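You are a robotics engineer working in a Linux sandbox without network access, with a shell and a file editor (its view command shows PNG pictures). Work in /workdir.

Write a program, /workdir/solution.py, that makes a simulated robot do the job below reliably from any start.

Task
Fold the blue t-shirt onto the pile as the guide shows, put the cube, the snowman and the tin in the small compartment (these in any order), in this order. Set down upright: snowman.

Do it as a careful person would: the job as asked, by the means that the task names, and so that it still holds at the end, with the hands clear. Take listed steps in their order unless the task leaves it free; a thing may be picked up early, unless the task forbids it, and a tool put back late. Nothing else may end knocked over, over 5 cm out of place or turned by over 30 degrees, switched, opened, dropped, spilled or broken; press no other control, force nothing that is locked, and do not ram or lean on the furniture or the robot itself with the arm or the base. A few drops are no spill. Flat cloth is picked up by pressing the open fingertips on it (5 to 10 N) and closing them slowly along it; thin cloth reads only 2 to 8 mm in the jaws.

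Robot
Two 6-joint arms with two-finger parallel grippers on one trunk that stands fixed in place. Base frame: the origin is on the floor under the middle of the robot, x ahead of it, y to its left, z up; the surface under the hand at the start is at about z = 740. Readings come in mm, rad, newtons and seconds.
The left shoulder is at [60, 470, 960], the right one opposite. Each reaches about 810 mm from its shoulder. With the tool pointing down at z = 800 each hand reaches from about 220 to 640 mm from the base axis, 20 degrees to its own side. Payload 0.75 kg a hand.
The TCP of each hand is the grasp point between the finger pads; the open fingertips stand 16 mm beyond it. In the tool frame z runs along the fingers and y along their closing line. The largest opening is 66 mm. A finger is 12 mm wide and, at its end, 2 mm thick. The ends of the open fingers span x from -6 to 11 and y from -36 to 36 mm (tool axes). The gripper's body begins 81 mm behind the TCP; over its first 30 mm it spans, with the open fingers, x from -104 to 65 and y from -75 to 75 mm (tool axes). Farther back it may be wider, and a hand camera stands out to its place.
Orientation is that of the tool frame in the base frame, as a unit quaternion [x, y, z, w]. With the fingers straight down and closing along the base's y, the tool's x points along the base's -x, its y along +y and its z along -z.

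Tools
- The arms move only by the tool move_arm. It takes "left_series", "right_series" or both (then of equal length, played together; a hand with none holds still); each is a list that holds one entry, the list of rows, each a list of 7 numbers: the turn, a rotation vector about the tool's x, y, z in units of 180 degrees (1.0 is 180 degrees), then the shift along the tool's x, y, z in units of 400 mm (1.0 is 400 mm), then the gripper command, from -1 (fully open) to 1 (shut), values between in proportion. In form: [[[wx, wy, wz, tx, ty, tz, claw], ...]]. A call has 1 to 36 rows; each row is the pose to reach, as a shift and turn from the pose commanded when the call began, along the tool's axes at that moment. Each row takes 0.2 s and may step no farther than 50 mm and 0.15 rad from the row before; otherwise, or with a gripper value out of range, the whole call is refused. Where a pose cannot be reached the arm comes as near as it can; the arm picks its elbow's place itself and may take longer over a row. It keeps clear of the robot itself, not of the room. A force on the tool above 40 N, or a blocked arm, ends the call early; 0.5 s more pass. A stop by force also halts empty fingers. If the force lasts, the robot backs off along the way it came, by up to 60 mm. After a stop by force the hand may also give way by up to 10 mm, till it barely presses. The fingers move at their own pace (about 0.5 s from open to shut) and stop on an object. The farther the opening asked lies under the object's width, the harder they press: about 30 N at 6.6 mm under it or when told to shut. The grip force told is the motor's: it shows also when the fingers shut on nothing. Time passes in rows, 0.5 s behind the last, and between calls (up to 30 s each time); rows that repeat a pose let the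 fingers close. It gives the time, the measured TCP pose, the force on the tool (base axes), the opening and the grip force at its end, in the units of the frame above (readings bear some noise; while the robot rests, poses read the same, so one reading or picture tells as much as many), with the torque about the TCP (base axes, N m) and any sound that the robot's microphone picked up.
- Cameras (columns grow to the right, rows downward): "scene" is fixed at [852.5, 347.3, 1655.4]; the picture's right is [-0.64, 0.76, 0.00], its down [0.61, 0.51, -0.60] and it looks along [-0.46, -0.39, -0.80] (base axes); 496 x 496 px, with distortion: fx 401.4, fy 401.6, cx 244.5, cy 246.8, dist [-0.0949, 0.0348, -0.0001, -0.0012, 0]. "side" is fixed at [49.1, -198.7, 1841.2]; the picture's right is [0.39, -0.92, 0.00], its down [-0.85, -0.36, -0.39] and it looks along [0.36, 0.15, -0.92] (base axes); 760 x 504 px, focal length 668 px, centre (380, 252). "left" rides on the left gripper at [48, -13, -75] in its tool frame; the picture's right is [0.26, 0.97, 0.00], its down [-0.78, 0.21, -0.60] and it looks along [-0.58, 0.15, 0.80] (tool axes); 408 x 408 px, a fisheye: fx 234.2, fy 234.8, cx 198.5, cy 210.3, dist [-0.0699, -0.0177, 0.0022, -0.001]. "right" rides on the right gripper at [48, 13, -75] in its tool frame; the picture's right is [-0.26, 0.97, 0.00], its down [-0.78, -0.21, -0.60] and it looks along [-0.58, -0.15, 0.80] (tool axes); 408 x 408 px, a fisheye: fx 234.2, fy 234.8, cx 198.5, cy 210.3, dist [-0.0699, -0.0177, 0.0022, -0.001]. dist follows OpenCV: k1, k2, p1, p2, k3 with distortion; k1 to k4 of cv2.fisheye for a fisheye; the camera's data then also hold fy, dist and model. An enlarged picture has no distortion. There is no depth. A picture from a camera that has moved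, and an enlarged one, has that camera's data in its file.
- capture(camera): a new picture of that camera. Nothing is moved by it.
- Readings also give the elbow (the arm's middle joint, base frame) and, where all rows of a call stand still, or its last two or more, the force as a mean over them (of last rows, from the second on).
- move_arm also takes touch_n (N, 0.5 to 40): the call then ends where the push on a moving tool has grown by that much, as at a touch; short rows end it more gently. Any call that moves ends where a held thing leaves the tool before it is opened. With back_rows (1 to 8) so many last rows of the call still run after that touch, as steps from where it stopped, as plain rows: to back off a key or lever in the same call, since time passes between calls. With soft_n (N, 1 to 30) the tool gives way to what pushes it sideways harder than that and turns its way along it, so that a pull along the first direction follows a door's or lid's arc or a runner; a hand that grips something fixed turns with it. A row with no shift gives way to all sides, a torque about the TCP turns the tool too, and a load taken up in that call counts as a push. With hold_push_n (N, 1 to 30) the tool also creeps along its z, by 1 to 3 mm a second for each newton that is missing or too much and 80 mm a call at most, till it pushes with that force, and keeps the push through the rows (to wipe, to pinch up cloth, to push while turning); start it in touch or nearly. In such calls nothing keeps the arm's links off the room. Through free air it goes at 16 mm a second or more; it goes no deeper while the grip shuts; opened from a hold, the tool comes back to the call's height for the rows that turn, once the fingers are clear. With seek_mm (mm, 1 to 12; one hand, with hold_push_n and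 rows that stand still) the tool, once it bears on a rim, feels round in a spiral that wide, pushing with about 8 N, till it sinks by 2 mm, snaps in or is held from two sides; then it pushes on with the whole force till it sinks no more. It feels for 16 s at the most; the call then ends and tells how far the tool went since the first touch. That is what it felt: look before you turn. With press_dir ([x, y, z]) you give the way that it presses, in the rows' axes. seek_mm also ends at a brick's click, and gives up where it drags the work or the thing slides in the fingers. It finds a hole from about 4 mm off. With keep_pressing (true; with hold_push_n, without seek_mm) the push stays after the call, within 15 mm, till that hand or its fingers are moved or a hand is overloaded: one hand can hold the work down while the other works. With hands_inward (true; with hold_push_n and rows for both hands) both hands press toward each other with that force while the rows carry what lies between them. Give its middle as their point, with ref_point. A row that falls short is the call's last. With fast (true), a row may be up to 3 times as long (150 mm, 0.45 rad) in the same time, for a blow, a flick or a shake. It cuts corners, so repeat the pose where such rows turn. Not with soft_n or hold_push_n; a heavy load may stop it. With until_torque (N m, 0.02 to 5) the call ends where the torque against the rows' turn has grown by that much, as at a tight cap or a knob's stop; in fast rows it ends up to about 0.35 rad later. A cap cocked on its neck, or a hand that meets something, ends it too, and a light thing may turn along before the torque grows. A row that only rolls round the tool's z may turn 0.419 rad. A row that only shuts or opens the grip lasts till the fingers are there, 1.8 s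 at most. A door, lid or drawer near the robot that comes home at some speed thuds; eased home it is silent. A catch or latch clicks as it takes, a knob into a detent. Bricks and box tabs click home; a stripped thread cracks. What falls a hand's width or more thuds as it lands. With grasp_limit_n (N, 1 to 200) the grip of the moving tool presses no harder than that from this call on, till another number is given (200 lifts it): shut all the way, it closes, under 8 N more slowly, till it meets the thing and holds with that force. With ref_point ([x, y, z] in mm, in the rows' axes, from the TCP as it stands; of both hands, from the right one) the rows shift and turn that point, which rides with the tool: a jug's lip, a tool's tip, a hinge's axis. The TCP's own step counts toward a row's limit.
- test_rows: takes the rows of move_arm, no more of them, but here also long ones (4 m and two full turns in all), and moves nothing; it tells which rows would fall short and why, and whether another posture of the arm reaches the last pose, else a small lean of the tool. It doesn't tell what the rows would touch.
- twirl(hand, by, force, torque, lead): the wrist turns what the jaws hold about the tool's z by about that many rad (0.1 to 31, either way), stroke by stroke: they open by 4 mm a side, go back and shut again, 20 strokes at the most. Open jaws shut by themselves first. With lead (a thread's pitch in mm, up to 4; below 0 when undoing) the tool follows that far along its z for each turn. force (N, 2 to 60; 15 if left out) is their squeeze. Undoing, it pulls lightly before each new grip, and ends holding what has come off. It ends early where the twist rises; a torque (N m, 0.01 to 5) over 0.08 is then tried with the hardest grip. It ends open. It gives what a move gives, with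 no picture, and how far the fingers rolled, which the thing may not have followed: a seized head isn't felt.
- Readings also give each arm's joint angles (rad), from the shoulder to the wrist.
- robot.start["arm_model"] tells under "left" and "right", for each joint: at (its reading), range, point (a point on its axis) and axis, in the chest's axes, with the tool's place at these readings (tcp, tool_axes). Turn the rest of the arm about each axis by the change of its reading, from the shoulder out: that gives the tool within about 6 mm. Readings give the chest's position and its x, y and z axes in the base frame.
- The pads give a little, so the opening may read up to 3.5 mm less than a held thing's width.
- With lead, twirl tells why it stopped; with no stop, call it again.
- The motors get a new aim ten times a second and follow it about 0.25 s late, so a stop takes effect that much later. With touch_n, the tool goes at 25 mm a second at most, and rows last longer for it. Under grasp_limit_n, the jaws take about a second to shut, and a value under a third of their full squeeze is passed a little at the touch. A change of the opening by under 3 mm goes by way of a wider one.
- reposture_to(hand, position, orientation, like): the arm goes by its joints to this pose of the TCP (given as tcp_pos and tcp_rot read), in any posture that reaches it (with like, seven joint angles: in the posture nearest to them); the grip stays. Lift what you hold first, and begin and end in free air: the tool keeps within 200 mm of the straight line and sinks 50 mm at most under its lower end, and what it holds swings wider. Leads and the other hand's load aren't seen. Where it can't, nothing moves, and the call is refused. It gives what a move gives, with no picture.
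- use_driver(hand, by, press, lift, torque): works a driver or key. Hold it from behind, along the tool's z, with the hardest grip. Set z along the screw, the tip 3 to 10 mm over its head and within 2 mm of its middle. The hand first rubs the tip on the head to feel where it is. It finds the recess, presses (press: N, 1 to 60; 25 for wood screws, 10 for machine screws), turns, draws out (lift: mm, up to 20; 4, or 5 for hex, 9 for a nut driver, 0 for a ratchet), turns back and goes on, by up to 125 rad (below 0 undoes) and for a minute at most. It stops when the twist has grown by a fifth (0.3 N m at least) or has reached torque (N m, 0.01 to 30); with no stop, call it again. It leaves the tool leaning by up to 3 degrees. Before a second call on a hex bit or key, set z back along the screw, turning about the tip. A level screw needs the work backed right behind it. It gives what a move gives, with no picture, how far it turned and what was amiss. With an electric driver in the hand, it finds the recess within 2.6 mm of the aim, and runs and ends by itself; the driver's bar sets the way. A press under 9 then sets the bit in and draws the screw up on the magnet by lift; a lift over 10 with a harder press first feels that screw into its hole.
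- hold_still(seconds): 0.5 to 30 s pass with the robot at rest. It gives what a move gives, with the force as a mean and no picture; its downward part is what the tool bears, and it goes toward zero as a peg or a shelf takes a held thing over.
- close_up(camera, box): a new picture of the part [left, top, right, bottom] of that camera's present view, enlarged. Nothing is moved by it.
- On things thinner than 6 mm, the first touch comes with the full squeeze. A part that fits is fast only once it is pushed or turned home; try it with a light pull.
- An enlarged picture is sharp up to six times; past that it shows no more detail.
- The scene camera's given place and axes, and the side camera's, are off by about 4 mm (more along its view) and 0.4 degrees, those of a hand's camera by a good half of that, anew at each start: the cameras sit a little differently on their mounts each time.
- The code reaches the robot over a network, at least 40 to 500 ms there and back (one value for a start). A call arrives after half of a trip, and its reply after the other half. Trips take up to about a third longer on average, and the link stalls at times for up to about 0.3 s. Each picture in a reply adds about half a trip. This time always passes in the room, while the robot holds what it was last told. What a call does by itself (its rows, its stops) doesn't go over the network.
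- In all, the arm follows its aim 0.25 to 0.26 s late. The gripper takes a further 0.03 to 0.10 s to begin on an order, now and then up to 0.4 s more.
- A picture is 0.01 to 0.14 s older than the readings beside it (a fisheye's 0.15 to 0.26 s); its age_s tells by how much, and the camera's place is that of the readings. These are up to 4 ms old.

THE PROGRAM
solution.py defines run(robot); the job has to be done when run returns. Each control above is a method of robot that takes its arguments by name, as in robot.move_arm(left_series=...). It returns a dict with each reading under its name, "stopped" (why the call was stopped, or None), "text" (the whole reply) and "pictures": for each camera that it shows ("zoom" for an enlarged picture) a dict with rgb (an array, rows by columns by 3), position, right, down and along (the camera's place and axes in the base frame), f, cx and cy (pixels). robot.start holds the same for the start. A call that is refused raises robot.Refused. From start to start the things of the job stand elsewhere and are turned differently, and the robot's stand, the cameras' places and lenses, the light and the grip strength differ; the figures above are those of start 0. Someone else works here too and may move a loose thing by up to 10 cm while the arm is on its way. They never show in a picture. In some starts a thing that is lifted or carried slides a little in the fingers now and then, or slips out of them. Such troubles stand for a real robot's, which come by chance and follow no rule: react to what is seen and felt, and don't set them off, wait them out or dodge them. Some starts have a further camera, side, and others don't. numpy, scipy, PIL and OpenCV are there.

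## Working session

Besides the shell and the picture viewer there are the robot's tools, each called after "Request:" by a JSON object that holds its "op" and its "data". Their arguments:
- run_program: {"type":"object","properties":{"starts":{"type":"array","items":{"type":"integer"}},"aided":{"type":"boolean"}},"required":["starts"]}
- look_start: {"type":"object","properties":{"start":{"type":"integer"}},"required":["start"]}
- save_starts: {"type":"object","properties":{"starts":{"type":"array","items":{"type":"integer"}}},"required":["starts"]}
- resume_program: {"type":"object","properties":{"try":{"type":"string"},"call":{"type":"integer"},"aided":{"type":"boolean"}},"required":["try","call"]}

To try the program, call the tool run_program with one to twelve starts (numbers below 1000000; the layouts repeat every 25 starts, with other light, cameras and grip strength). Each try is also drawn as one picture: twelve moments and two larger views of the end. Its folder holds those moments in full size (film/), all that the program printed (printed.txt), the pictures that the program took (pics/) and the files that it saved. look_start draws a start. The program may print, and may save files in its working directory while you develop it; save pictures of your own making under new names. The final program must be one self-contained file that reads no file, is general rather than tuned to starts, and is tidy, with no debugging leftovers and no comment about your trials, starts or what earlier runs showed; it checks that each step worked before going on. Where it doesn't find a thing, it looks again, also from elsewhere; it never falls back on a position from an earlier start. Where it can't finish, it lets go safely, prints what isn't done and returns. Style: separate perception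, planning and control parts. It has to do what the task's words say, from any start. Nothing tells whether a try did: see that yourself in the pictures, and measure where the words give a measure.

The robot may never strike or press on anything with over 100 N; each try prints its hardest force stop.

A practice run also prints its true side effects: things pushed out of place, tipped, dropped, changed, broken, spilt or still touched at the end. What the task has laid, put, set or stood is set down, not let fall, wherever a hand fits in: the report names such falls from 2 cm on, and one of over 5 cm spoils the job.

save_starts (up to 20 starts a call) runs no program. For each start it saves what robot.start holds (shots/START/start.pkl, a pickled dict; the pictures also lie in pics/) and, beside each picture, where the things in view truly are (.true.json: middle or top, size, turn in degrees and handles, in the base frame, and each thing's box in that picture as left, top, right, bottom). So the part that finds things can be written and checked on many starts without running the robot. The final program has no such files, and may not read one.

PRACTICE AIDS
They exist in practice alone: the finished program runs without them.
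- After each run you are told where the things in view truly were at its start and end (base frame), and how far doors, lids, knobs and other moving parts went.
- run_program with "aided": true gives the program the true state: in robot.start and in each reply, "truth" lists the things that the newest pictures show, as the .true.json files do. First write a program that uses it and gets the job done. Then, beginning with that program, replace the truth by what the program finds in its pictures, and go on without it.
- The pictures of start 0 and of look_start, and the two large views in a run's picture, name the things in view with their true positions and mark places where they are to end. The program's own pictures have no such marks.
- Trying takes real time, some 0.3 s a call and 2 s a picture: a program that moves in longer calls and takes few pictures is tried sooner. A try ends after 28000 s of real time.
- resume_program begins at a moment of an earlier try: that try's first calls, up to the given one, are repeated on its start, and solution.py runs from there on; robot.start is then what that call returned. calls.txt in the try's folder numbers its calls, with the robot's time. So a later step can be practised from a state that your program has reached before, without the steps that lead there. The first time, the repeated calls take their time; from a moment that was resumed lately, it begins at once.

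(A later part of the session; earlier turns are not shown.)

```bash
cd /workdir && cat dev/y_common.py dev/sheet.py && ls runs/021_start101 | head -100 && tail -60 runs/021_start116/log.txt | cut -c1-220
```

```text
# dev harness for the Job
def hook(owner,name,after=None,before=None):
    f=owner[name] if isinstance(owner,dict) else getattr(owner,name)
    def g(*a,**k):
        if before: before(*a,**k)
        try: r=f(*a,**k)
        except Exception as e:
            if not getattr(e,'noted',0): 
                e.noted=1; note(f'!! {name}:',repr(e)[:200]); S['bad']=S.get('bad',0)+1
                if S['bad']>S.get('most',5) or S.get('tops',0)>S.get('most_tops',13): raise RuntimeError('too many troubles')
            raise
        if after: after(r,*a,**k)
        return r
    if isinstance(owner,dict): owner[name]=g
    else: setattr(owner,name,g)
G=globals(); S=dict(n=0)
def pics(V): return [[dict(p.__dict__) for p in v] for v in V]
def tag(name): S['n']+=1; S['tag']=f"{S['n']:02d}{name}"; return S['tag']
def looked(V,rig,centre,radius,height=420.,hands=HANDS,tiles=2):
    if S.get('tops',0)>S.get('most_tops',14) or time.time()-T0>S.get('cap',2500): raise RuntimeError('too many rounds')
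    S['V']=V; S['look']=(np.array(centre),radius,height,hands); S['k']=S.get('k',0)+1
    keep(f"look{S['k']:03d}",dict(V=pics(V),look=S['look'],things=dict(rig.robot.things),offset=rig.arms['left'].calibration.x[9:12]))
hook(G,'look_down',looked)
def flat_view(name,z,V=None,c=None,rad=None):
    g=Grid.around(S['look'][0] if c is None else c,rad or S['look'][1],1.0); save(name,bright(g.view((V or S['V'])[-1],z)[0]))
def shirt_seen(s,sight,z=TABLE+4):
    S['tops']=S.get('tops',0)+1; name=f"top{S['tops']-1}"; flat_view(name,z); log(sight.rig,f"{name} look{S['k']} area={len(s.points)} "+truth_shirt(sight.rig))
hook(Sight,'see_shirt',shirt_seen)
hook(Sight,'__init__',lambda r,s,rig: note('edge',s.edge,'near',r0(s.near),'guide',r0([*rig.guide.origin,rig.guide.angle]),'offset',r0(rig.arms['left'].calibration.x[9:12])))
def tr(rig,name):
    t=rig.robot.things.get(name); return t and (r0(t['centre']),t.get('yaw'),t.get('tilt'))
hook(Sight,'see_hamper',lambda H,s,*a,**k: log(s.rig,f"hamper look{S['k']} {r0([*H.origin,H.angle])} c={H.contrast:.2f} true={tr(s.rig,'brown gift hamper')}"))
hook(Sight,'best_sighting',lambda t,s,kind,p,c,r,*a,**k: t.score>0.3 and note(f"  {kind.name} look{S['k']} r={r:.0f} {r0([*t.xy,t.angle])} s={t.score:.2f} true={tr(s.rig,kind.name)}"))
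hook(G,'pinch',lambda r,rig,grips,*a,**k: log(rig,'pinch '+' '.join(f"yaw{yaw_of(g.rotation):.0f}/lean{lean_of(g.rotation):.0f}" for g in grips.values()),*grips))
hook(G,'stretch',lambda r,rig,*a: log(rig,f'stretch {r:.0f}'))
hook(G,'pick_up',lambda r,rig,p: log(rig,f'picked {p.thing.kind.name}','left'),lambda rig,p: note(f"plan {p.thing.kind.name} cost={p.cost:.0f} lean={lean_of(p.take[1]):.0f} yaw={yaw_of(p.take[1]):.0f}->{yaw_of(p.put[1]):.0f} goal={r0(p.goal)}"))
hook(G,'set_down',lambda r,rig,p: log(rig,'set'))
hook(G,'slide_hamper',lambda r,rig,H,poses: log(rig,f'slid {r0(poses[-1])}'))
hook(G,'trailing_corner',lambda r,s,side: note('trailing',r0(r[0]),r[1]))
def dragged(s,job,hand,twist): S['drags']=S.get('drags',0)+1; flat_view(f"drag{S['drags']-1}",745)
hook(Job,'drag_out',dragged)
hook(Shirt,'square_end',lambda r,s,*a: note('hem',r and (r0([*s.frame.origin,s.frame.angle,s.width,s.length]),[len(s.sleeve(i)) for i in (1,-1)],s.print_shows)))
for n_ in ('hand_over','lay_by_corner','lay_by_sleeves','lay_by_shoulders','fold','see_packet','park','load','turn_hamper','move_hamper','free_hands'): hook(Job,n_,before=(lambda n_: lambda job,*a: log(job.rig,n_))(n_))
hook(Job,'way_to_spread',lambda r,*a: note('way:',r[0],*[h[0] for h in r[2]]))
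hook(Job,'fold_in',before=lambda job,s,hand,g,plan: note('fold_in',hand,plan.__name__,'hem side',r0((SIDE[hand]*s.v[s.u<70]).max())))
hook(Job,'see_packet',lambda p,job,f: note('packet',r0([np.ptp(p.u),np.ptp(p.v)])))
hook(G,'collar_grips',lambda r,s: note('strip',[r0(np.diff(s.across(u)))[0] for u in (10,40,80,120,160,200,240,280)],r0(s.length)))
hook(Rig,'play')
def main(robot,body):
    rig=begin(robot); job=Job(rig)
    try: body(job)
    except Exception: note(traceback.format_exc())
    log(rig,'end')
import sys,cv2,numpy as np,os
# usage: sheet.py run cell starts(,) names(,)  -> tmp/m.png ; double views are cut to their right half
run,cell=sys.argv[1],int(sys.argv[2]); rows=[]
for s in sys.argv[3].split(','):
    row=[]
    for n in sys.argv[4].split(','):
        f=f'runs/{run}_start{s}/{n}.jpg'; im=cv2.imread(f) if os.path.exists(f) else np.zeros((9,9,3),np.uint8)
        if im.shape[1]==2*im.shape[0]: im=im[:,im.shape[0]:]
        k=cell/max(im.shape[:2]); im=cv2.resize(im,None,fx=k,fy=k,interpolation=cv2.INTER_AREA if k<1 else cv2.INTER_CUBIC); c=np.zeros((cell,cell,3),np.uint8); c[:im.shape[0],:im.shape[1]]=im[:cell,:cell]
        for col,w in (((0,0,0),3),((0,255,255),1)): cv2.putText(c,f'{s}:{n}',(4,14),0,0.45,col,w)
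        row.append(c)
    rows.append(np.hstack(row))
per=int(sys.argv[5]) if len(sys.argv)>5 else 1
while len(rows)%per: rows.append(rows[0]*0)
cv2.imwrite(sys.argv[6] if len(sys.argv)>6 else 'tmp/m.png',np.vstack([np.hstack(rows[i:i+per]) for i in range(0,len(rows),per)]))
calls.txt
drag0.jpg
drag1.jpg
film
film.png
final.jpg
laid0.jpg
log.txt
look001.pkl
look002.pkl
look003.pkl
look004.pkl
look005.pkl
look006.pkl
look007.pkl
look008.pkl
look009.pkl
look010.pkl
look011.pkl
look012.pkl
look013.pkl
look014.pkl
look015.pkl
look016.pkl
look017.pkl
look018.pkl
look019.pkl
look020.pkl
look021.pkl
look022.pkl
look023.pkl
look024.pkl
look025.pkl
look026.pkl
look027.pkl
look028.pkl
look029.pkl
look030.pkl
look031.pkl
look032.pkl
look033.pkl
look034.pkl
look035.pkl
look036.pkl
look037.pkl
look038.pkl
look039.pkl
look040.pkl
look041.pkl
look042.pkl
look043.pkl
look044.pkl
look045.pkl
look046.pkl
look047.pkl
look048.pkl
look049.pkl
look050.pkl
pics
pile0.jpg
printed.txt
solution.py
top0.jpg
top1.jpg
top2.jpg
top3.jpg
top4.jpg
top5.jpg
top6.jpg
top7.jpg
top8.jpg
top9.jpg
    shirt = self.spread()
  File "solution.py", line 2144, in spread
    self.free_hands()
    ~~~~~~~~~~~~~~~^^
  File "solution.py", line 2473, in g
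    try: r=f(*a,**k)
           ~^^^^^^^^
  File "solution.py", line 2067, in free_hands
    self.rig.glide(**ways)
    ~~~~~~~~~~~~~~^^^^^^^^
  File "solution.py", line 1579, in glide
    self.move(not then, **{hand: way + list(then) for hand, way in steps.items()})
    ~~~~~~~~~^^^^^^^^^^^^^^^^^^^^^^^^^^^^^^^^^^^^^^^^^^^^^^^^^^^^^^^^^^^^^^^^^^^^^
  File "solution.py", line 1550, in move
    rows = rows[self.play(rows[:self.CALL_ROWS]):]
                ~~~~~~~~~^^^^^^^^^^^^^^^^^^^^^^^
  File "solution.py", line 2473, in g
    try: r=f(*a,**k)
           ~^^^^^^^^
  File "solution.py", line 1649, in play
    raise Halted(f"the {lost[0].name} hand lost its hold" if lost else stopped or short.group(0))
<run_path>.Halted: left hand out of reach, approached as far as the arm can: row 6 (row 6: the arm would meet the other arm; short by 33.0 mm and 0.017 rad)

During handling of the above exception, another exception occurred:

Traceback (most recent call last):
  File "solution.py", line 2552, in body
    try: part()
         ~~~~^^
  File "solution.py", line 2382, in do
    self.free_hands()
    ~~~~~~~~~~~~~~~^^
  File "solution.py", line 2473, in g
    try: r=f(*a,**k)
           ~^^^^^^^^
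  File "solution.py", line 2069, in free_hands
    let_go(self.rig, lifts, max(max(arms[hand].gap for hand in lifts) + 12, 30))
    ~~~~~~^^^^^^^^^^^^^^^^^^^^^^^^^^^^^^^^^^^^^^^^^^^^^^^^^^^^^^^^^^^^^^^^^^^^^^
  File "solution.py", line 1742, in let_go
    rig.move(**steps)
    ~~~~~~~~^^^^^^^^^
  File "solution.py", line 1550, in move
    rows = rows[self.play(rows[:self.CALL_ROWS]):]
                ~~~~~~~~~^^^^^^^^^^^^^^^^^^^^^^^
  File "solution.py", line 2473, in g
    try: r=f(*a,**k)
           ~^^^^^^^^
  File "solution.py", line 1649, in play
    raise Halted(f"the {lost[0].name} hand lost its hold" if lost else stopped or short.group(0))
<run_path>.Halted: left hand out of reach, approached as far as the arm can: row 3 (row 3: the arm would meet the other arm; short by 25.0 mm and 0.017 rad)

[336 t=570.0 real=2168] free_hands
[336 t=570.0 real=2168] turn_hamper
[340 t=576.2 real=2175] hamper look42 [425, -385, 178] c=0.29 true=([417, -372, 752], 89.0, 0)
[340 t=576.2 real=2175] move_hamper
[346 t=596.0 real=2204] slid [481, -390, 10]
[349 t=600.4 real=2210] hamper look43 [481, -388, 9] c=0.30 true=([473, -376, 752], -81.0, 0)
loaded [] top 806.0 corners [[22, 461], [100, 309], [194, 354], [141, 525]] neck [121, 371]
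undone ['the t-shirt: it is not on the pile', 'the tin is not seen in the small compartment', 'the cube is not seen in the small compartment', 'the snowman is not seen in the small compartment']
[351 t=604.1 real=2213] end
```

```bash
cd /workdir && cat src/c_cloth.py src/e_plan1.py
```

```text
# ======================================================================================================================
# Perception: cloth
# ======================================================================================================================

SHIRT_COLOUR, PILE_COLOUR, ROBOT_COLOUR = range(3)


def colour_masks(picture):
    """Channels that tell how far each pixel is the blue shirt, the pile's top, and the robot."""
    tint = tints(picture.rgb, 0.8)
    red, yellow = np.moveaxis(tint[..., :2] - picture.wood, -1, 0)
    bare = (np.abs(red) < 0.08) & (np.abs(yellow) < 0.1)
    light = tint[..., 2] - np.percentile(tint[bare, 2] if bare.sum() > 500 else tint[..., 2], 75)
    cool = red < -0.3
    blue = cool & (yellow < 0.46 * red)
    dark = (light < -1.1) & ~cool & (red < 0.55)
    return np.dstack([blue, cool & ~blue, dark]).astype(np.uint8) * 255


def largest(mask):
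    count, labels, stats, _ = cv2.connectedComponentsWithStats(mask.astype(np.uint8))
    return labels == 1 + stats[1:, cv2.CC_STAT_AREA].argmax() if count > 1 else mask


def footprint(grid, views, z, colour=SHIRT_COLOUR):
    """Where every view that sees the level z shows this colour."""
    shown, denied = np.zeros(grid.shape, bool), np.zeros(grid.shape, bool)
    points = grid.points(z)
    for picture in [picture for view in views for picture in view]:
        masks, seen = picture.sample(points, colour_masks(picture))
        inside = masks[..., colour] > 127
        shown |= seen & inside
        denied |= seen & ~inside & ~grow(masks[..., ROBOT_COLOUR] > 127, 2)
    return shown & ~denied


def filled(mask):
    contours, _ = cv2.findContours(mask.astype(np.uint8), cv2.RETR_EXTERNAL, cv2.CHAIN_APPROX_NONE)
    return cv2.drawContours(np.zeros(mask.shape, np.uint8), contours, -1, 1, -1) > 0


def evenly(outline):
    """An outline smoothed, running anticlockwise, with one point to the millimetre."""
    line = sum(np.roll(outline, shift, 0) for shift in range(-2, 3)) / 5
    line = line if cv2.contourArea(line.astype(np.float32), True) > 0 else line[::-1]
    run = np.r_[0, np.cumsum(np.linalg.norm(np.diff(line, axis=0), axis=1))]
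    return np.array([np.interp(np.arange(0, run[-1]), run, column) for column in line.T]).T


def bends_of(outline):
    """By how many degrees an outline turns at each of its points; above zero at a corner that points outward."""
    chords = np.roll(outline, -13, 0) - outline
    headings = np.degrees(np.arctan2(chords[:, 1], chords[:, 0]))
    return wrap(headings - np.roll(headings, 13))


class Shape:
    """An outline on the table, as the points inside it, one to the square millimetre, in a frame of its own."""

    def __init__(self, points, frame):
        self.points = points
        self.set_frame(frame)

    def set_frame(self, frame):
        self.frame = frame
        self.u, self.v = frame.local(self.points).T

    def along(self, v):
        """The least and the greatest u on the line v; not numbers where it misses the shape."""
        u = self.u[np.abs(self.v - v) < 1.5]
        return np.array([u.min(), u.max()] if len(u) > 8 else [np.nan, np.nan])

    def across(self, u):
        v = self.v[np.abs(self.u - u) < 1.5]
        return np.array([v.min(), v.max()] if len(v) > 8 else [np.nan, np.nan])

    def centre_on_sides(self, first, last):
        """Lays the u axis midway between the sides, as they run between two values of u. Gives their distance."""
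        stations = np.linspace(first, last, 12)
        sides = np.array([self.across(u) for u in stations])
        known = ~np.isnan(sides[:, 0])
        if known.sum() < 4:
            return 0.0
        slope, offset = np.polyfit(stations[known], sides[known].mean(1), 1)
        self.set_frame(Frame(self.frame.world(0, offset), self.frame.angle + np.degrees(np.arctan(slope))))
        return float(np.median(np.diff(sides[known])))


class Shirt(Shape):
    """The blue shirt. Where its hem shows, `width` is the hem's and the frame runs from its middle into the body."""

    def __init__(self, grid, views, z=TABLE + 4):
        blue = largest(footprint(grid, views, z))
        whole = grow(grow(filled(blue), -2), 2)
        if whole.sum() < 4000:
            raise Trouble("the blue t-shirt is not in sight")
        points = grid.where(whole)
        super().__init__(points, Frame(points.mean(0), 0))
        contours, _ = cv2.findContours(whole.astype(np.uint8), cv2.RETR_EXTERNAL, cv2.CHAIN_APPROX_NONE)
        self.outline = evenly(grid.xy(max(contours, key=len)[:, 0]))
        self.bends = bends_of(self.outline)
        self.print_shows = (whole & ~blue).sum() > 250
        self.width = self.length = None

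    def square_end(self, widths, angles, depth=70.0):
        """Looks for an end of the outline that is square and of a width in this range, and sets the frame there."""
        sparse, best = self.points[::7], (0.965, None)
        for angle in angles:
            u, v = Frame((0, 0), angle).local(sparse).T
            end = np.partition(u, 40)[40]
            band = v[(u > end + 10) & (u < end + depth)]
            low, high = np.percentile(band, [2, 98]) @ np.array([[98, -2], [-2, 98]]) / 96
            fill = 7 * (u < end + depth).sum() / ((high - low) * depth)
            if widths[0] < high - low < widths[1] and fill > best[0]:
                best = fill, Frame(Frame((0, 0), angle).world(end, (low + high) / 2), angle)
        if best[1] is not None:
            self.set_frame(best[1])
            self.length = self.u[np.abs(self.v) < 60].max()
            self.width = self.centre_on_sides(15, 170 if self.length > 290 else depth + 10)
            self.set_frame(Frame(self.frame.world(np.nanmedian([self.along(v)[0] for v in range(-60, 61, 20)]), 0),
                                 self.frame.angle))
            self.length = self.u[np.abs(self.v) < 60].max()
        return best[1] is not None

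    def on_outline(self, *indices):
        return self.outline[np.array(indices) % len(self.outline)]

    def is_corner(self, index, least):
        """Whether the outline has a corner there that points outward."""
        near = np.take(self.bends, index + np.arange(-14, 15), mode="wrap")
        return near[14] >= max(near.max(), least)

    def corners(self, least):
        """Pairs of indices of neighbouring corners."""
        corners = [index for index in np.flatnonzero(self.bends > least) if self.is_corner(index, least)]
        return zip(corners, corners[1:] + [index + len(self.outline) for index in corners[:1]])

    def cuffs(self):
        """The sleeves' ends that lie flat in the outline, as indices of the corner at the underarm and the other."""
        cuffs = []
        for a, b in self.corners(38):
            before, first, second, after = self.on_outline(a - 60, a, b, b + 60)
            if 42 < norm(second - first) < 86 and b - a < 1.14 * norm(second - first):
                flares = np.array([first - before, after - second]) @ unit(second - first)
                if flares.min() < 30 and np.ptp(flares) > 6:
                    cuffs.append((a, b) if flares[0] > flares[1] else (b, a))
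        return cuffs

    def sticks_out(self, *indices):
        """Whether these points of the outline end a part that is no wider than a sleeve."""
        middle = self.on_outline(*indices).mean(0)
        return (np.linalg.norm(self.points - middle, axis=1) < 70).sum() < 6100

    def collar(self):
        """The indices of the collar's two tips, where the outline shows it between long, sloping shoulders."""
        for a, b in self.corners(22):
            first, second = self.on_outline(a, b)
            frame = Frame((first + second) / 2, heading(second - first) - 90)
            dips = -frame.local(self.on_outline(*range(a, b)))[:, 0]
            hollow = 60 < norm(second - first) < 100 and 5 < dips.max() < 26 and dips.mean() > 0.5 * dips.max()
            tops = [frame.local(self.on_outline(*(tip + side * np.array([0, 60, 110])))) * (-1, side)
                    for tip, side in ((a, -1), (b, 1))]
            slopes = np.array([[90 - heading(run) for run in np.diff(top, axis=0)] for top in tops])
            if hollow and (slopes > (3, -25)).all() and (slopes < (55, 65)).all():
                return a, b
        return None

    def straight_run(self, index, sense, most, least=20):
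        """How far the outline runs on from a corner before it bends again, and that bend."""
        bends = np.take(self.bends, index + sense * np.arange(least, most + 12), mode="wrap")
        first = int(np.argmax(np.r_[(bends < -20) | (bends > 36), True]))
        if first >= most - least:
            return most, 0.0
        sharpest = first + np.abs(bends[first:first + 12]).argmax()
        return least + sharpest, bends[sharpest]

    def sleeve(self, side):
        """The points, as u and v, of what lies beyond the body on its left (1) or right (-1) side."""
        beyond = (side * self.v > self.width / 2 + 10) & (self.u > 60)
        return np.c_[self.u[beyond], self.v[beyond]]

    def sleeve_step(self, side):
        """With the shoulders folded down over the body: how far a sleeve's underside sticks out past its top edge."""
        tops = np.array([self.along(side * (self.width / 2 + out))[0] for out in range(7, 62, 2)])
        tops = tops[~np.isnan(tops)]
        return (np.maximum.accumulate(tops) - tops).max() if len(tops) >= 15 else np.inf

    def tips(self):
        """The corners that stick out of the outline, the farthest first, each with the way into the cloth."""
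        sparse = self.points[::3]
        hull = cv2.convexHull(sparse.astype(np.float32))[:, 0]
        tips = []
        for point in hull[np.argsort(-np.linalg.norm(hull - sparse.mean(0), axis=1))]:
            if all(norm(point - other) > 55 for other, _ in tips):
                tips.append((point, self.inward(point)))
        return tips

    def inward(self, point):
        return unit(self.points[np.linalg.norm(self.points - point, axis=1) < 35].mean(0) - point)

# ======================================================================================================================
# Planning: the shirt
# ======================================================================================================================

HEAP_AREA, SPREAD_AREA = 31000, 48000
FOLD_LINE, HEM_LINE, CUFF_AT = 73.0, 68.0, np.array([234.0, 176.0])


def corner_grip(shirt, corner, depth=13.0, opening=36.0, slack=45.0, pitch=0.0):
    """Closes across a corner of the cloth."""
    inward = shirt.inward(corner)
    grip = Grip(corner + depth * inward, heading(inward) + 90, opening, slack, pitch=pitch)
    grip.inward = inward
    return grip


def hanging_grip(shirt, corner):
    return corner_grip(shirt, corner, 17.0, 46.0, slack=30.0, pitch=22.0)


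def tip_grips(shirt, hand, hamper):
    """Where a hand may take the shirt to hang it, the best first: what sticks out, rather on its own side."""
    middle, bias = shirt.points.mean(0), SIDE[hand] * (0.25 if len(shirt.points) < HEAP_AREA else 0.8)
    tips = sorted((tip for tip, _ in shirt.tips()), key=lambda tip: -bias * (tip - middle)[1] - norm(tip - middle))
    return [hanging_grip(shirt, tip) for tip in [tip for tip in tips if hamper.distance(tip) > 25] or tips]


def cuff_grips(shirt, halved, hamper):
    """The cuffs that show, each with the hand that has to hold it for the shirt to come to lie face down."""
    grips = []
    for lower, upper in shirt.cuffs() if len(shirt.points) > HEAP_AREA else []:
        corner = shirt.on_outline(lower)[0]
        right = corner[1] < shirt.points[:, 1].mean() if halved else (upper > lower) != shirt.print_shows
        if hamper.distance(corner) > 25 and shirt.sticks_out(lower, upper):
            grips.append(("right" if right else "left", hanging_grip(shirt, corner)))
    return sorted(grips, key=lambda choice: choice[0] != "right")


def sleeve_grips(shirt):
    """A cuff that shows, and the corner that the outline reaches from there after both shoulders' length."""
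    for lower, upper in shirt.cuffs():
        sense, size = np.sign(upper - lower), len(shirt.outline)
        ends = [index for index in upper + sense * np.arange(370, 490) if shirt.is_corner(index, 45)]
        if ends:
            pair = sorted(shirt.on_outline(lower, max(ends, key=lambda end: shirt.bends[end % size])), key=lambda c: -c[1])
            if norm(pair[0] - pair[1]) > 260:
                return dict(zip(HANDS, [corner_grip(shirt, corner) for corner in pair]))
    return None


def trailing_corner(shirt, side):
    """Of a shirt dragged away from one side: where to take the end that trails, and whether a cuff lies flat there."""
    last = shirt.outline[(side * shirt.outline[:, 1]).argmax()]
    for index in sorted((a for a, _ in shirt.corners(38)), key=lambda a: -shirt.outline[a, 0]):
        run, end = shirt.straight_run(index, side, 95)
        before, corner, after = shirt.on_outline(index - 40 * side, index, index + 47 * side)
        square = 70 < side * wrap(heading(after - corner) - heading(corner - before)) < 100
        if side * (last - corner)[1] < 15 and square and 47 < run < 92:
            return shirt.on_outline(index + side * (run if end > 0 else min(run - 20, 45)))[0], True
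    return last, False


def folded_shoulder_grips(shirt):
    """With the shoulders folded down over the body, toward the robot: the sleeves' top edges beside the body."""
    frame, grips = shirt.frame, {}
    for side in (1, -1):
        tucked = shirt.sleeve_step(side) > 1.5
        v = side * (shirt.width / 2 + (12 if tucked else 17))
        slope = np.nan_to_num(shirt.along(v + side * 8)[0] - shirt.along(v - side * 4)[0]) / 12
        inward = unit(frame.along - side * frame.across * np.clip(slope, -0.3, 0.35))
        grips["left" if side * frame.across[1] > 0 else "right"] = Grip.on_edge(
            frame.world(shirt.along(v)[0], v), inward, 14 if tucked else 17, slack=15)
    return grips if all(np.isfinite(grip.point).all() for grip in grips.values()) else None


def open_shoulder_grips(shirt):
    """With the collar in the outline, on the side away from the robot: the sleeves' top edges beyond the seams."""
    tips, grips = shirt.collar(), {}
    if not tips or abs(wrap(heading(np.diff(shirt.on_outline(*tips), axis=0)[0]) - 90)) > 70:
        return None
    for hand, tip in zip(("right", "left"), tips):
        index = tip + SIDE[hand] * (shirt.straight_run(tip, SIDE[hand], 126, 70)[0] - 14)
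        before, edge, after = shirt.on_outline(index - 12, index, index + 12)
        grips[hand] = Grip.on_edge(edge, left_of(unit(after - before)), 16, slack=20)
    return grips


def arc(arm, start, end, height, count=8, twist=(0.0, 0.0, 0.0)):
    """Steps along half an ellipse, on which the hand also makes a turn, given as a vector in degrees."""
    steps = []
    for share in np.arange(1, count + 1) / count:
        position = start + (end - start) * (1 - np.cos(np.pi * share)) / 2 + UP * height * np.sin(np.pi * share)
        steps.append(reachable(arm.chain, position, turn(np.radians(twist) * share) @ arm.rotation, speed=150))
    return steps


def cuff_grip(shirt, side):
    """The outermost end of a sleeve of the flat shirt."""
    sleeve = shirt.sleeve(side)
    u = sleeve[(side * sleeve[:, 1]).argmax(), 0] - 16
    edge = shirt.frame.world(u, shirt.across(u)[(1 + side) // 2])
    return Grip.on_edge(edge, -side * shirt.frame.across, 22, slack=10, scoop=22)


def cuff_fold_steps(arm, shirt, grip, side):
    """Takes a cuff over the shirt, so that its side follows and comes to lie along the fold line.

    A sleeve straightens as it is drawn, so the cuff is mirrored from nearer to where it lies on a taut shirt.
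    """
    seen = shirt.frame.local(grip.end) * (1, side)
    u, v = seen + np.clip(CUFF_AT - seen, -9, 9)
    end = shirt.frame.world(u + 10, side * (2 * FOLD_LINE + 4 - v))
    return arc(arm, at(grip.end, TABLE + 3), at(end, TABLE + 14.5 - 2.5 * side), 0.58 * (v - FOLD_LINE))


def hem_grip(shirt, side):
    """The shirt's side at a corner of the hem."""
    u = shirt.u[(side * shirt.v - 0.4 * shirt.u).argmax()] + 14
    edge = shirt.frame.world(u, shirt.across(u)[(1 + side) // 2])
    return Grip.on_edge(edge, -side * shirt.frame.across, 17, slack=10, scoop=15, yaw=shirt.frame.angle)


def hem_fold_steps(arm, shirt, grip, side):
    """Takes a corner of the hem over the fold line; the fingers turn with it."""
    end = shirt.frame.world(14, side * (2 * HEM_LINE - shirt.width / 2 + 15))
    return arc(arm, at(grip.end, TABLE + 3), at(end, TABLE + 9), 42, 6, side * 32 * at(shirt.frame.along, 0))


def collar_grips(shirt):
    """The shoulders to both sides of the collar, once the sides are folded in."""
    frame, grips = shirt.frame, {}
    for hand, edge in zip(("right", "left"), shirt.across(shirt.length - 45)):
        v, inward = SIDE[hand] * min(abs(edge) - 8, 70), direction(frame.angle + 180 + SIDE[hand] * 30)
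        grips[hand] = Grip.on_edge(frame.world(shirt.along(v)[1], v), inward, 21, slack=10)
    return grips


def length_fold_steps(arms, shirt, grips):
    """Takes the shoulders over to the hem, so that the collar lies on top."""
    fold, ways = (shirt.length - 26) / 2, {}
    for hand, grip in grips.items():
        u, v = shirt.frame.local(grip.end)
        end = at(shirt.frame.world(2 * fold - u, v), TABLE + 18)
        ways[hand] = arc(arms[hand], at(grip.end, TABLE + 3), end, 85, 12, -SIDE[hand] * 50 * UP)
    return kept_apart(arms, ways)


class Carry:
    """Takes the folded shirt up by its sides at the collar's end, and lays it on the pile from the fold on.

    The packet's frame runs from the collar to the fold, the pile's from its middle to the collar. The fingers reach in
    past the hem's sides, which lie hidden at the two points `hem`.
    """

    SCOOP, STEEP, FOLD_AT = 30.0, 75.0, -83.0

    def __init__(self, packet, hem):
        self.frame = frame = packet.frame
        self.fold = np.mean([packet.u[side * packet.v > 40].max() for side in (1, -1)]) - 2
        u = np.nanmean([packet.along(v)[0] for v in (-60, 60)]) + 26
        self.reach, self.grips = self.fold - u, {}
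        sides = np.array([packet.across(u + shift) for shift in (-4, 0, 4)])
        if np.isnan(sides).any():
            raise Trouble("the folded t-shirt has no straight sides")
        for hand, edge, hidden in zip(("right", "left"), np.median(sides, 0), np.sort(frame.local(hem)[:, 1])):
            bite = np.clip(SIDE[hand] * (edge - hidden) + 20, 27, 46)
            self.grips[hand] = Grip.on_edge(frame.world(u, edge), -SIDE[hand] * frame.across, bite, 8, slack=0,
                                            scoop=self.SCOOP, yaw=frame.angle)
        self.opening = max(grip.opening for grip in self.grips.values())

    def step(self, arm, position, slope, spin):
        """The hand turns with the cloth's slope, and by `spin` about the vertical."""
        side, angle = SIDE[arm.name], self.frame.angle + spin
        slant = np.radians(self.SCOOP + 18 * np.sin(np.radians(slope))) * at(direction(angle + 90 - side * 90), 0)
        return reachable(arm.chain, position, turn(-slant) @ tool(angle + 0.8 * side * slope), speed=140)

    def steps(self, arms, pile):
        spin, level, ways = wrap(pile.angle - self.frame.angle - 180), Hamper.PILE_TOP, {}
        run, rise = self.reach * direction(self.STEEP)
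        for hand, grip in self.grips.items():
            arm, way = arms[hand], []
            v = self.frame.local(grip.end)[1]
            for slope in np.linspace(0, self.STEEP, 8)[1:]:
                u, z = np.array([self.reach, self.reach - 2]) * direction(slope)
                way.append(self.step(arm, at(self.frame.world(self.fold - u, v), TABLE + 5 + z), slope, 0))
            high = level + rise + 22
            ends = at(self.frame.world(self.fold - run, v), high), at(pile.world(self.FOLD_AT + 8, -v), high)
            for share in np.r_[(1 - np.cos(np.linspace(0, np.pi, 15))) / 2, 1, 1, 1]:
                way.append(self.step(arm, ends[0] + share * (ends[1] - ends[0]), self.STEEP, share * spin))
            for slope in np.linspace(self.STEEP, 0, 8):
                u, z = np.array([self.reach, self.reach - 6]) * direction(slope)
                position = at(pile.world(self.FOLD_AT + u - 18 * (slope / self.STEEP) ** 2, -v), level + 8 + z)
                way.append(self.step(arm, position, slope, spin))
            ways[hand] = way
        return kept_apart(arms, ways)


def take_back_grip(shirt, pile):
    """The middle of that part of the shirt which lies on the pile."""
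    points = shirt.points[(np.abs(pile.local(shirt.points)) < 60).all(1)]
    middle = points[np.linalg.norm(points - points.mean(0), axis=1).argmin()]
    return Grip(middle, pile.angle + 90, 50, 45, Hamper.PILE_TOP + 4)


def pat_steps(arm, pile):
    """The open fingertips press the shirt flat on the pile, at one place after another."""
    steps = []
    for u, v in ((48, 24), (0, 24), (-48, 24), (-48, -24), (0, -24), (48, -24)):
        low = at(pile.world(u, v), Hamper.PILE_TOP + 5)
        rotation = eased(arm.chain, low, leaned(arm.chain, low, tool(pile.angle - 180)))
        steps += [Step(low + 56 * UP, rotation, 56), Step(low, speed=110), Step(seconds=0.3), Step(low + 56 * UP)]
    return steps


# ======================================================================================================================
# Planning: the hamper and the small things
# ======================================================================================================================

def slide_steps(arm, hamper, poses):
    """For a hand that holds the hamper's divider: the Steps that take the hamper through poses of x, y and heading."""
    last, steps = np.array([*hamper.origin, hamper.angle]), []
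    for pose in np.array(poses, float):
        count = int(max(norm(pose[:2] - last[:2]) / 18, abs(pose[2] - last[2]) / 7)) + 2
        for x, y, angle in np.linspace(last, pose, count + 1)[1:]:
            position = at(Frame((x, y), angle).world(Hamper.DIVIDER, 0), TABLE + 12)
            yaw = yaw_of(arm.rotation) + angle - hamper.angle
            steps.append(Step(position, eased(arm.chain, position, leaned(arm.chain, position, tool(yaw)))))
        last = pose
    return steps


class Obstacles:
    """What stands about on the table, as upright posts in rows of x, y, radius and the height of the top."""

    def __init__(self, guide, things=(), shirt=None, hamper=None):
        posts = [(*thing.xy, thing.kind.width * (0.68 if thing.kind.square else 0.5), thing.floor + thing.kind.height)
                 for thing in things]
        if shirt is not None:
            posts += [(*point, 4.0, TABLE + 50) for point in shirt.outline[::10]]
        if hamper is not None:
            posts += [(*point, 1.0, Hamper.RIM) for point in hamper.world(*Hamper.rim(12.0)[0].T)]
            posts += [(*hamper.world(Hamper.DIVIDER, v), 1.0, Hamper.RIM) for v in range(-108, 109, 12)]
            posts += [(*hamper.world(Hamper.PILE + 85, v), 6.0, Hamper.PILE_TOP + 30) for v in range(-80, 81, 10)]
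        self.guide, self.posts = guide, np.array(posts + [(0.0, 0.0, 0.0, 0.0)])

    def room(self, centres, radii):
        """How far a set of balls stays off the posts, the guide and the table."""
        aside = np.linalg.norm(centres[:, None, :2] - self.posts[:, :2], axis=-1) - self.posts[:, 2]
        above = centres[:, None, 2] - self.posts[:, 3]
        rooms = np.where(above > 0, np.hypot(np.maximum(aside, 0), above), aside) - radii[:, None]
        return min(rooms.min(), self.guide.room(centres, radii), (centres[:, 2] - radii).min() - TABLE + 8)

    def hand_room(self, chain, position, rotation, opening):
        centres, radii = chain.balls(position, rotation)
        fingers = np.array([(0, side * (opening / 2 + 1 + back / 8), -back) for side in (-1, 1) for back in (3, 20, 40)])
        return self.room(np.r_[position + fingers @ rotation.T, centres[1:]], np.r_[[4.0, 6.0, 9.0] * 2, radii[1:]])

    def highest_between(self, start, end, margin):
        line = np.linspace(start[:2], end[:2], 30)
        aside = np.linalg.norm(line[:, None] - self.posts[:, :2], axis=-1).min(0) - self.posts[:, 2]
        return np.max(self.posts[aside < margin, 3], initial=TABLE)


class Transfer:
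    """How a hand takes a thing and sets it down at one of several spots, leaning alike at both so it stays upright.

    A spot is a point on the floor there with the yaws that the hand may have.
    """

    PAST_WAIST = 8.0

    def __init__(self, chain, thing, spots, obstacles):
        self.chain, self.thing, self.obstacles = chain, thing, obstacles
        self.opening, self.release = min(OPEN, thing.kind.width + 26), thing.kind.width + 9
        yaws = thing.angle + np.arange(0, 360, 90 if thing.kind.square else 15)
        plans = []
        for pitch in np.arange(0, 51, 5.0):
            take = min((self.pose(thing.waist, yaw, pitch, self.opening) for yaw in yaws), key=lambda pose: pose[0])
            puts = [self.pose(spot + thing.kind.waist * UP, yaw, pitch, self.release, self.errand(spot))
                    for spot, choice in spots for yaw in choice]
            put = min(puts, key=lambda pose: pose[0])
            plans.append((take[0] + put[0] + 0.6 * pitch, take[1:], put[1:]))
        self.cost, self.take, self.put = min(plans, key=lambda plan: plan[0])
        self.goal = self.put[0] - self.PAST_WAIST * self.put[1][:, 2] - thing.kind.waist * UP

    def errand(self, spot):
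        climb = self.obstacles.highest_between(self.thing.xy, spot, 60) - TABLE
        return 0.02 * norm(spot[:2] - self.thing.xy) + 0.2 * climb

    def pose(self, waist, yaw, pitch, opening, cost=0.0):
        """The cost, the position and the rotation for holding a thing's waist."""
        rotation = tool(yaw, pitch)
        position = waist + self.PAST_WAIST * rotation[:, 2]
        strain = self.chain.strain(np.array([position, position + 70 * UP]), np.array([rotation[:, 2]] * 2)).max()
        roll = abs(wrap(yaw - bearing(self.chain, position)))
        cost += 20 * max(strain + 3, 0) + 0.06 * roll + 3 * max(0, roll - 120)
        if cost < 400:
            cost += 4 * max(9 - self.obstacles.hand_room(self.chain, position, rotation, opening), 0)
        return cost, position, rotation

    def carry_steps(self):
        """Low over the table and whatever lies between, turning only about the vertical."""
        (start, first), (end, last) = self.take, self.put
        rise = self.obstacles.highest_between(start, end, 60) + 14 - self.thing.floor
        toward = [bearing(self.chain, position) for position in (start, end)]
        yaws = [angle + wrap(yaw_of(rotation) - angle) for angle, rotation in zip(toward, (first, last))]
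        steps = []
        for share in np.linspace(0, 1, 9):
            position = at(start + share * (end - start), start[2] + rise)
            rotation = turn(np.radians(share * (yaws[1] - yaws[0])) * UP) @ first
            steps.append(Step(position, eased(self.chain, position, rotation), speed=140))
        return steps


def parking_spots(chain, bare, grid, obstacles, nearest_x):
    """Spots on bare wood at the left, out of the way of the folding."""
    free = grow(bare, -40 / grid.pitch)
    points = table_points((max(nearest_x, 290), 601), (355, 571), 30)
    return [(point, [bearing(chain, point) + twist for twist in (-45, 0, 45)]) for point in points
            if grid.value(free, point) and obstacles.room(point[None] + 12 * UP, np.zeros(1)) > 19
            and (np.linalg.norm(obstacles.posts[:, :2] - point[:2], axis=1) > 100).all()
            and obstacles.guide.room(point[None], np.zeros(1)) > 80]


def compartment_spot(hamper, kind):
    """The things stand in a row along the small compartment; the fingers close along that row."""
    u, v = {TIN: (0, 62), CUBE: (6, -2), SNOWMAN: (2, -64)}[kind]
    return at(hamper.world(Hamper.COMPARTMENT + u, v), Hamper.FLOOR), [hamper.angle, hamper.angle + 180]
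```

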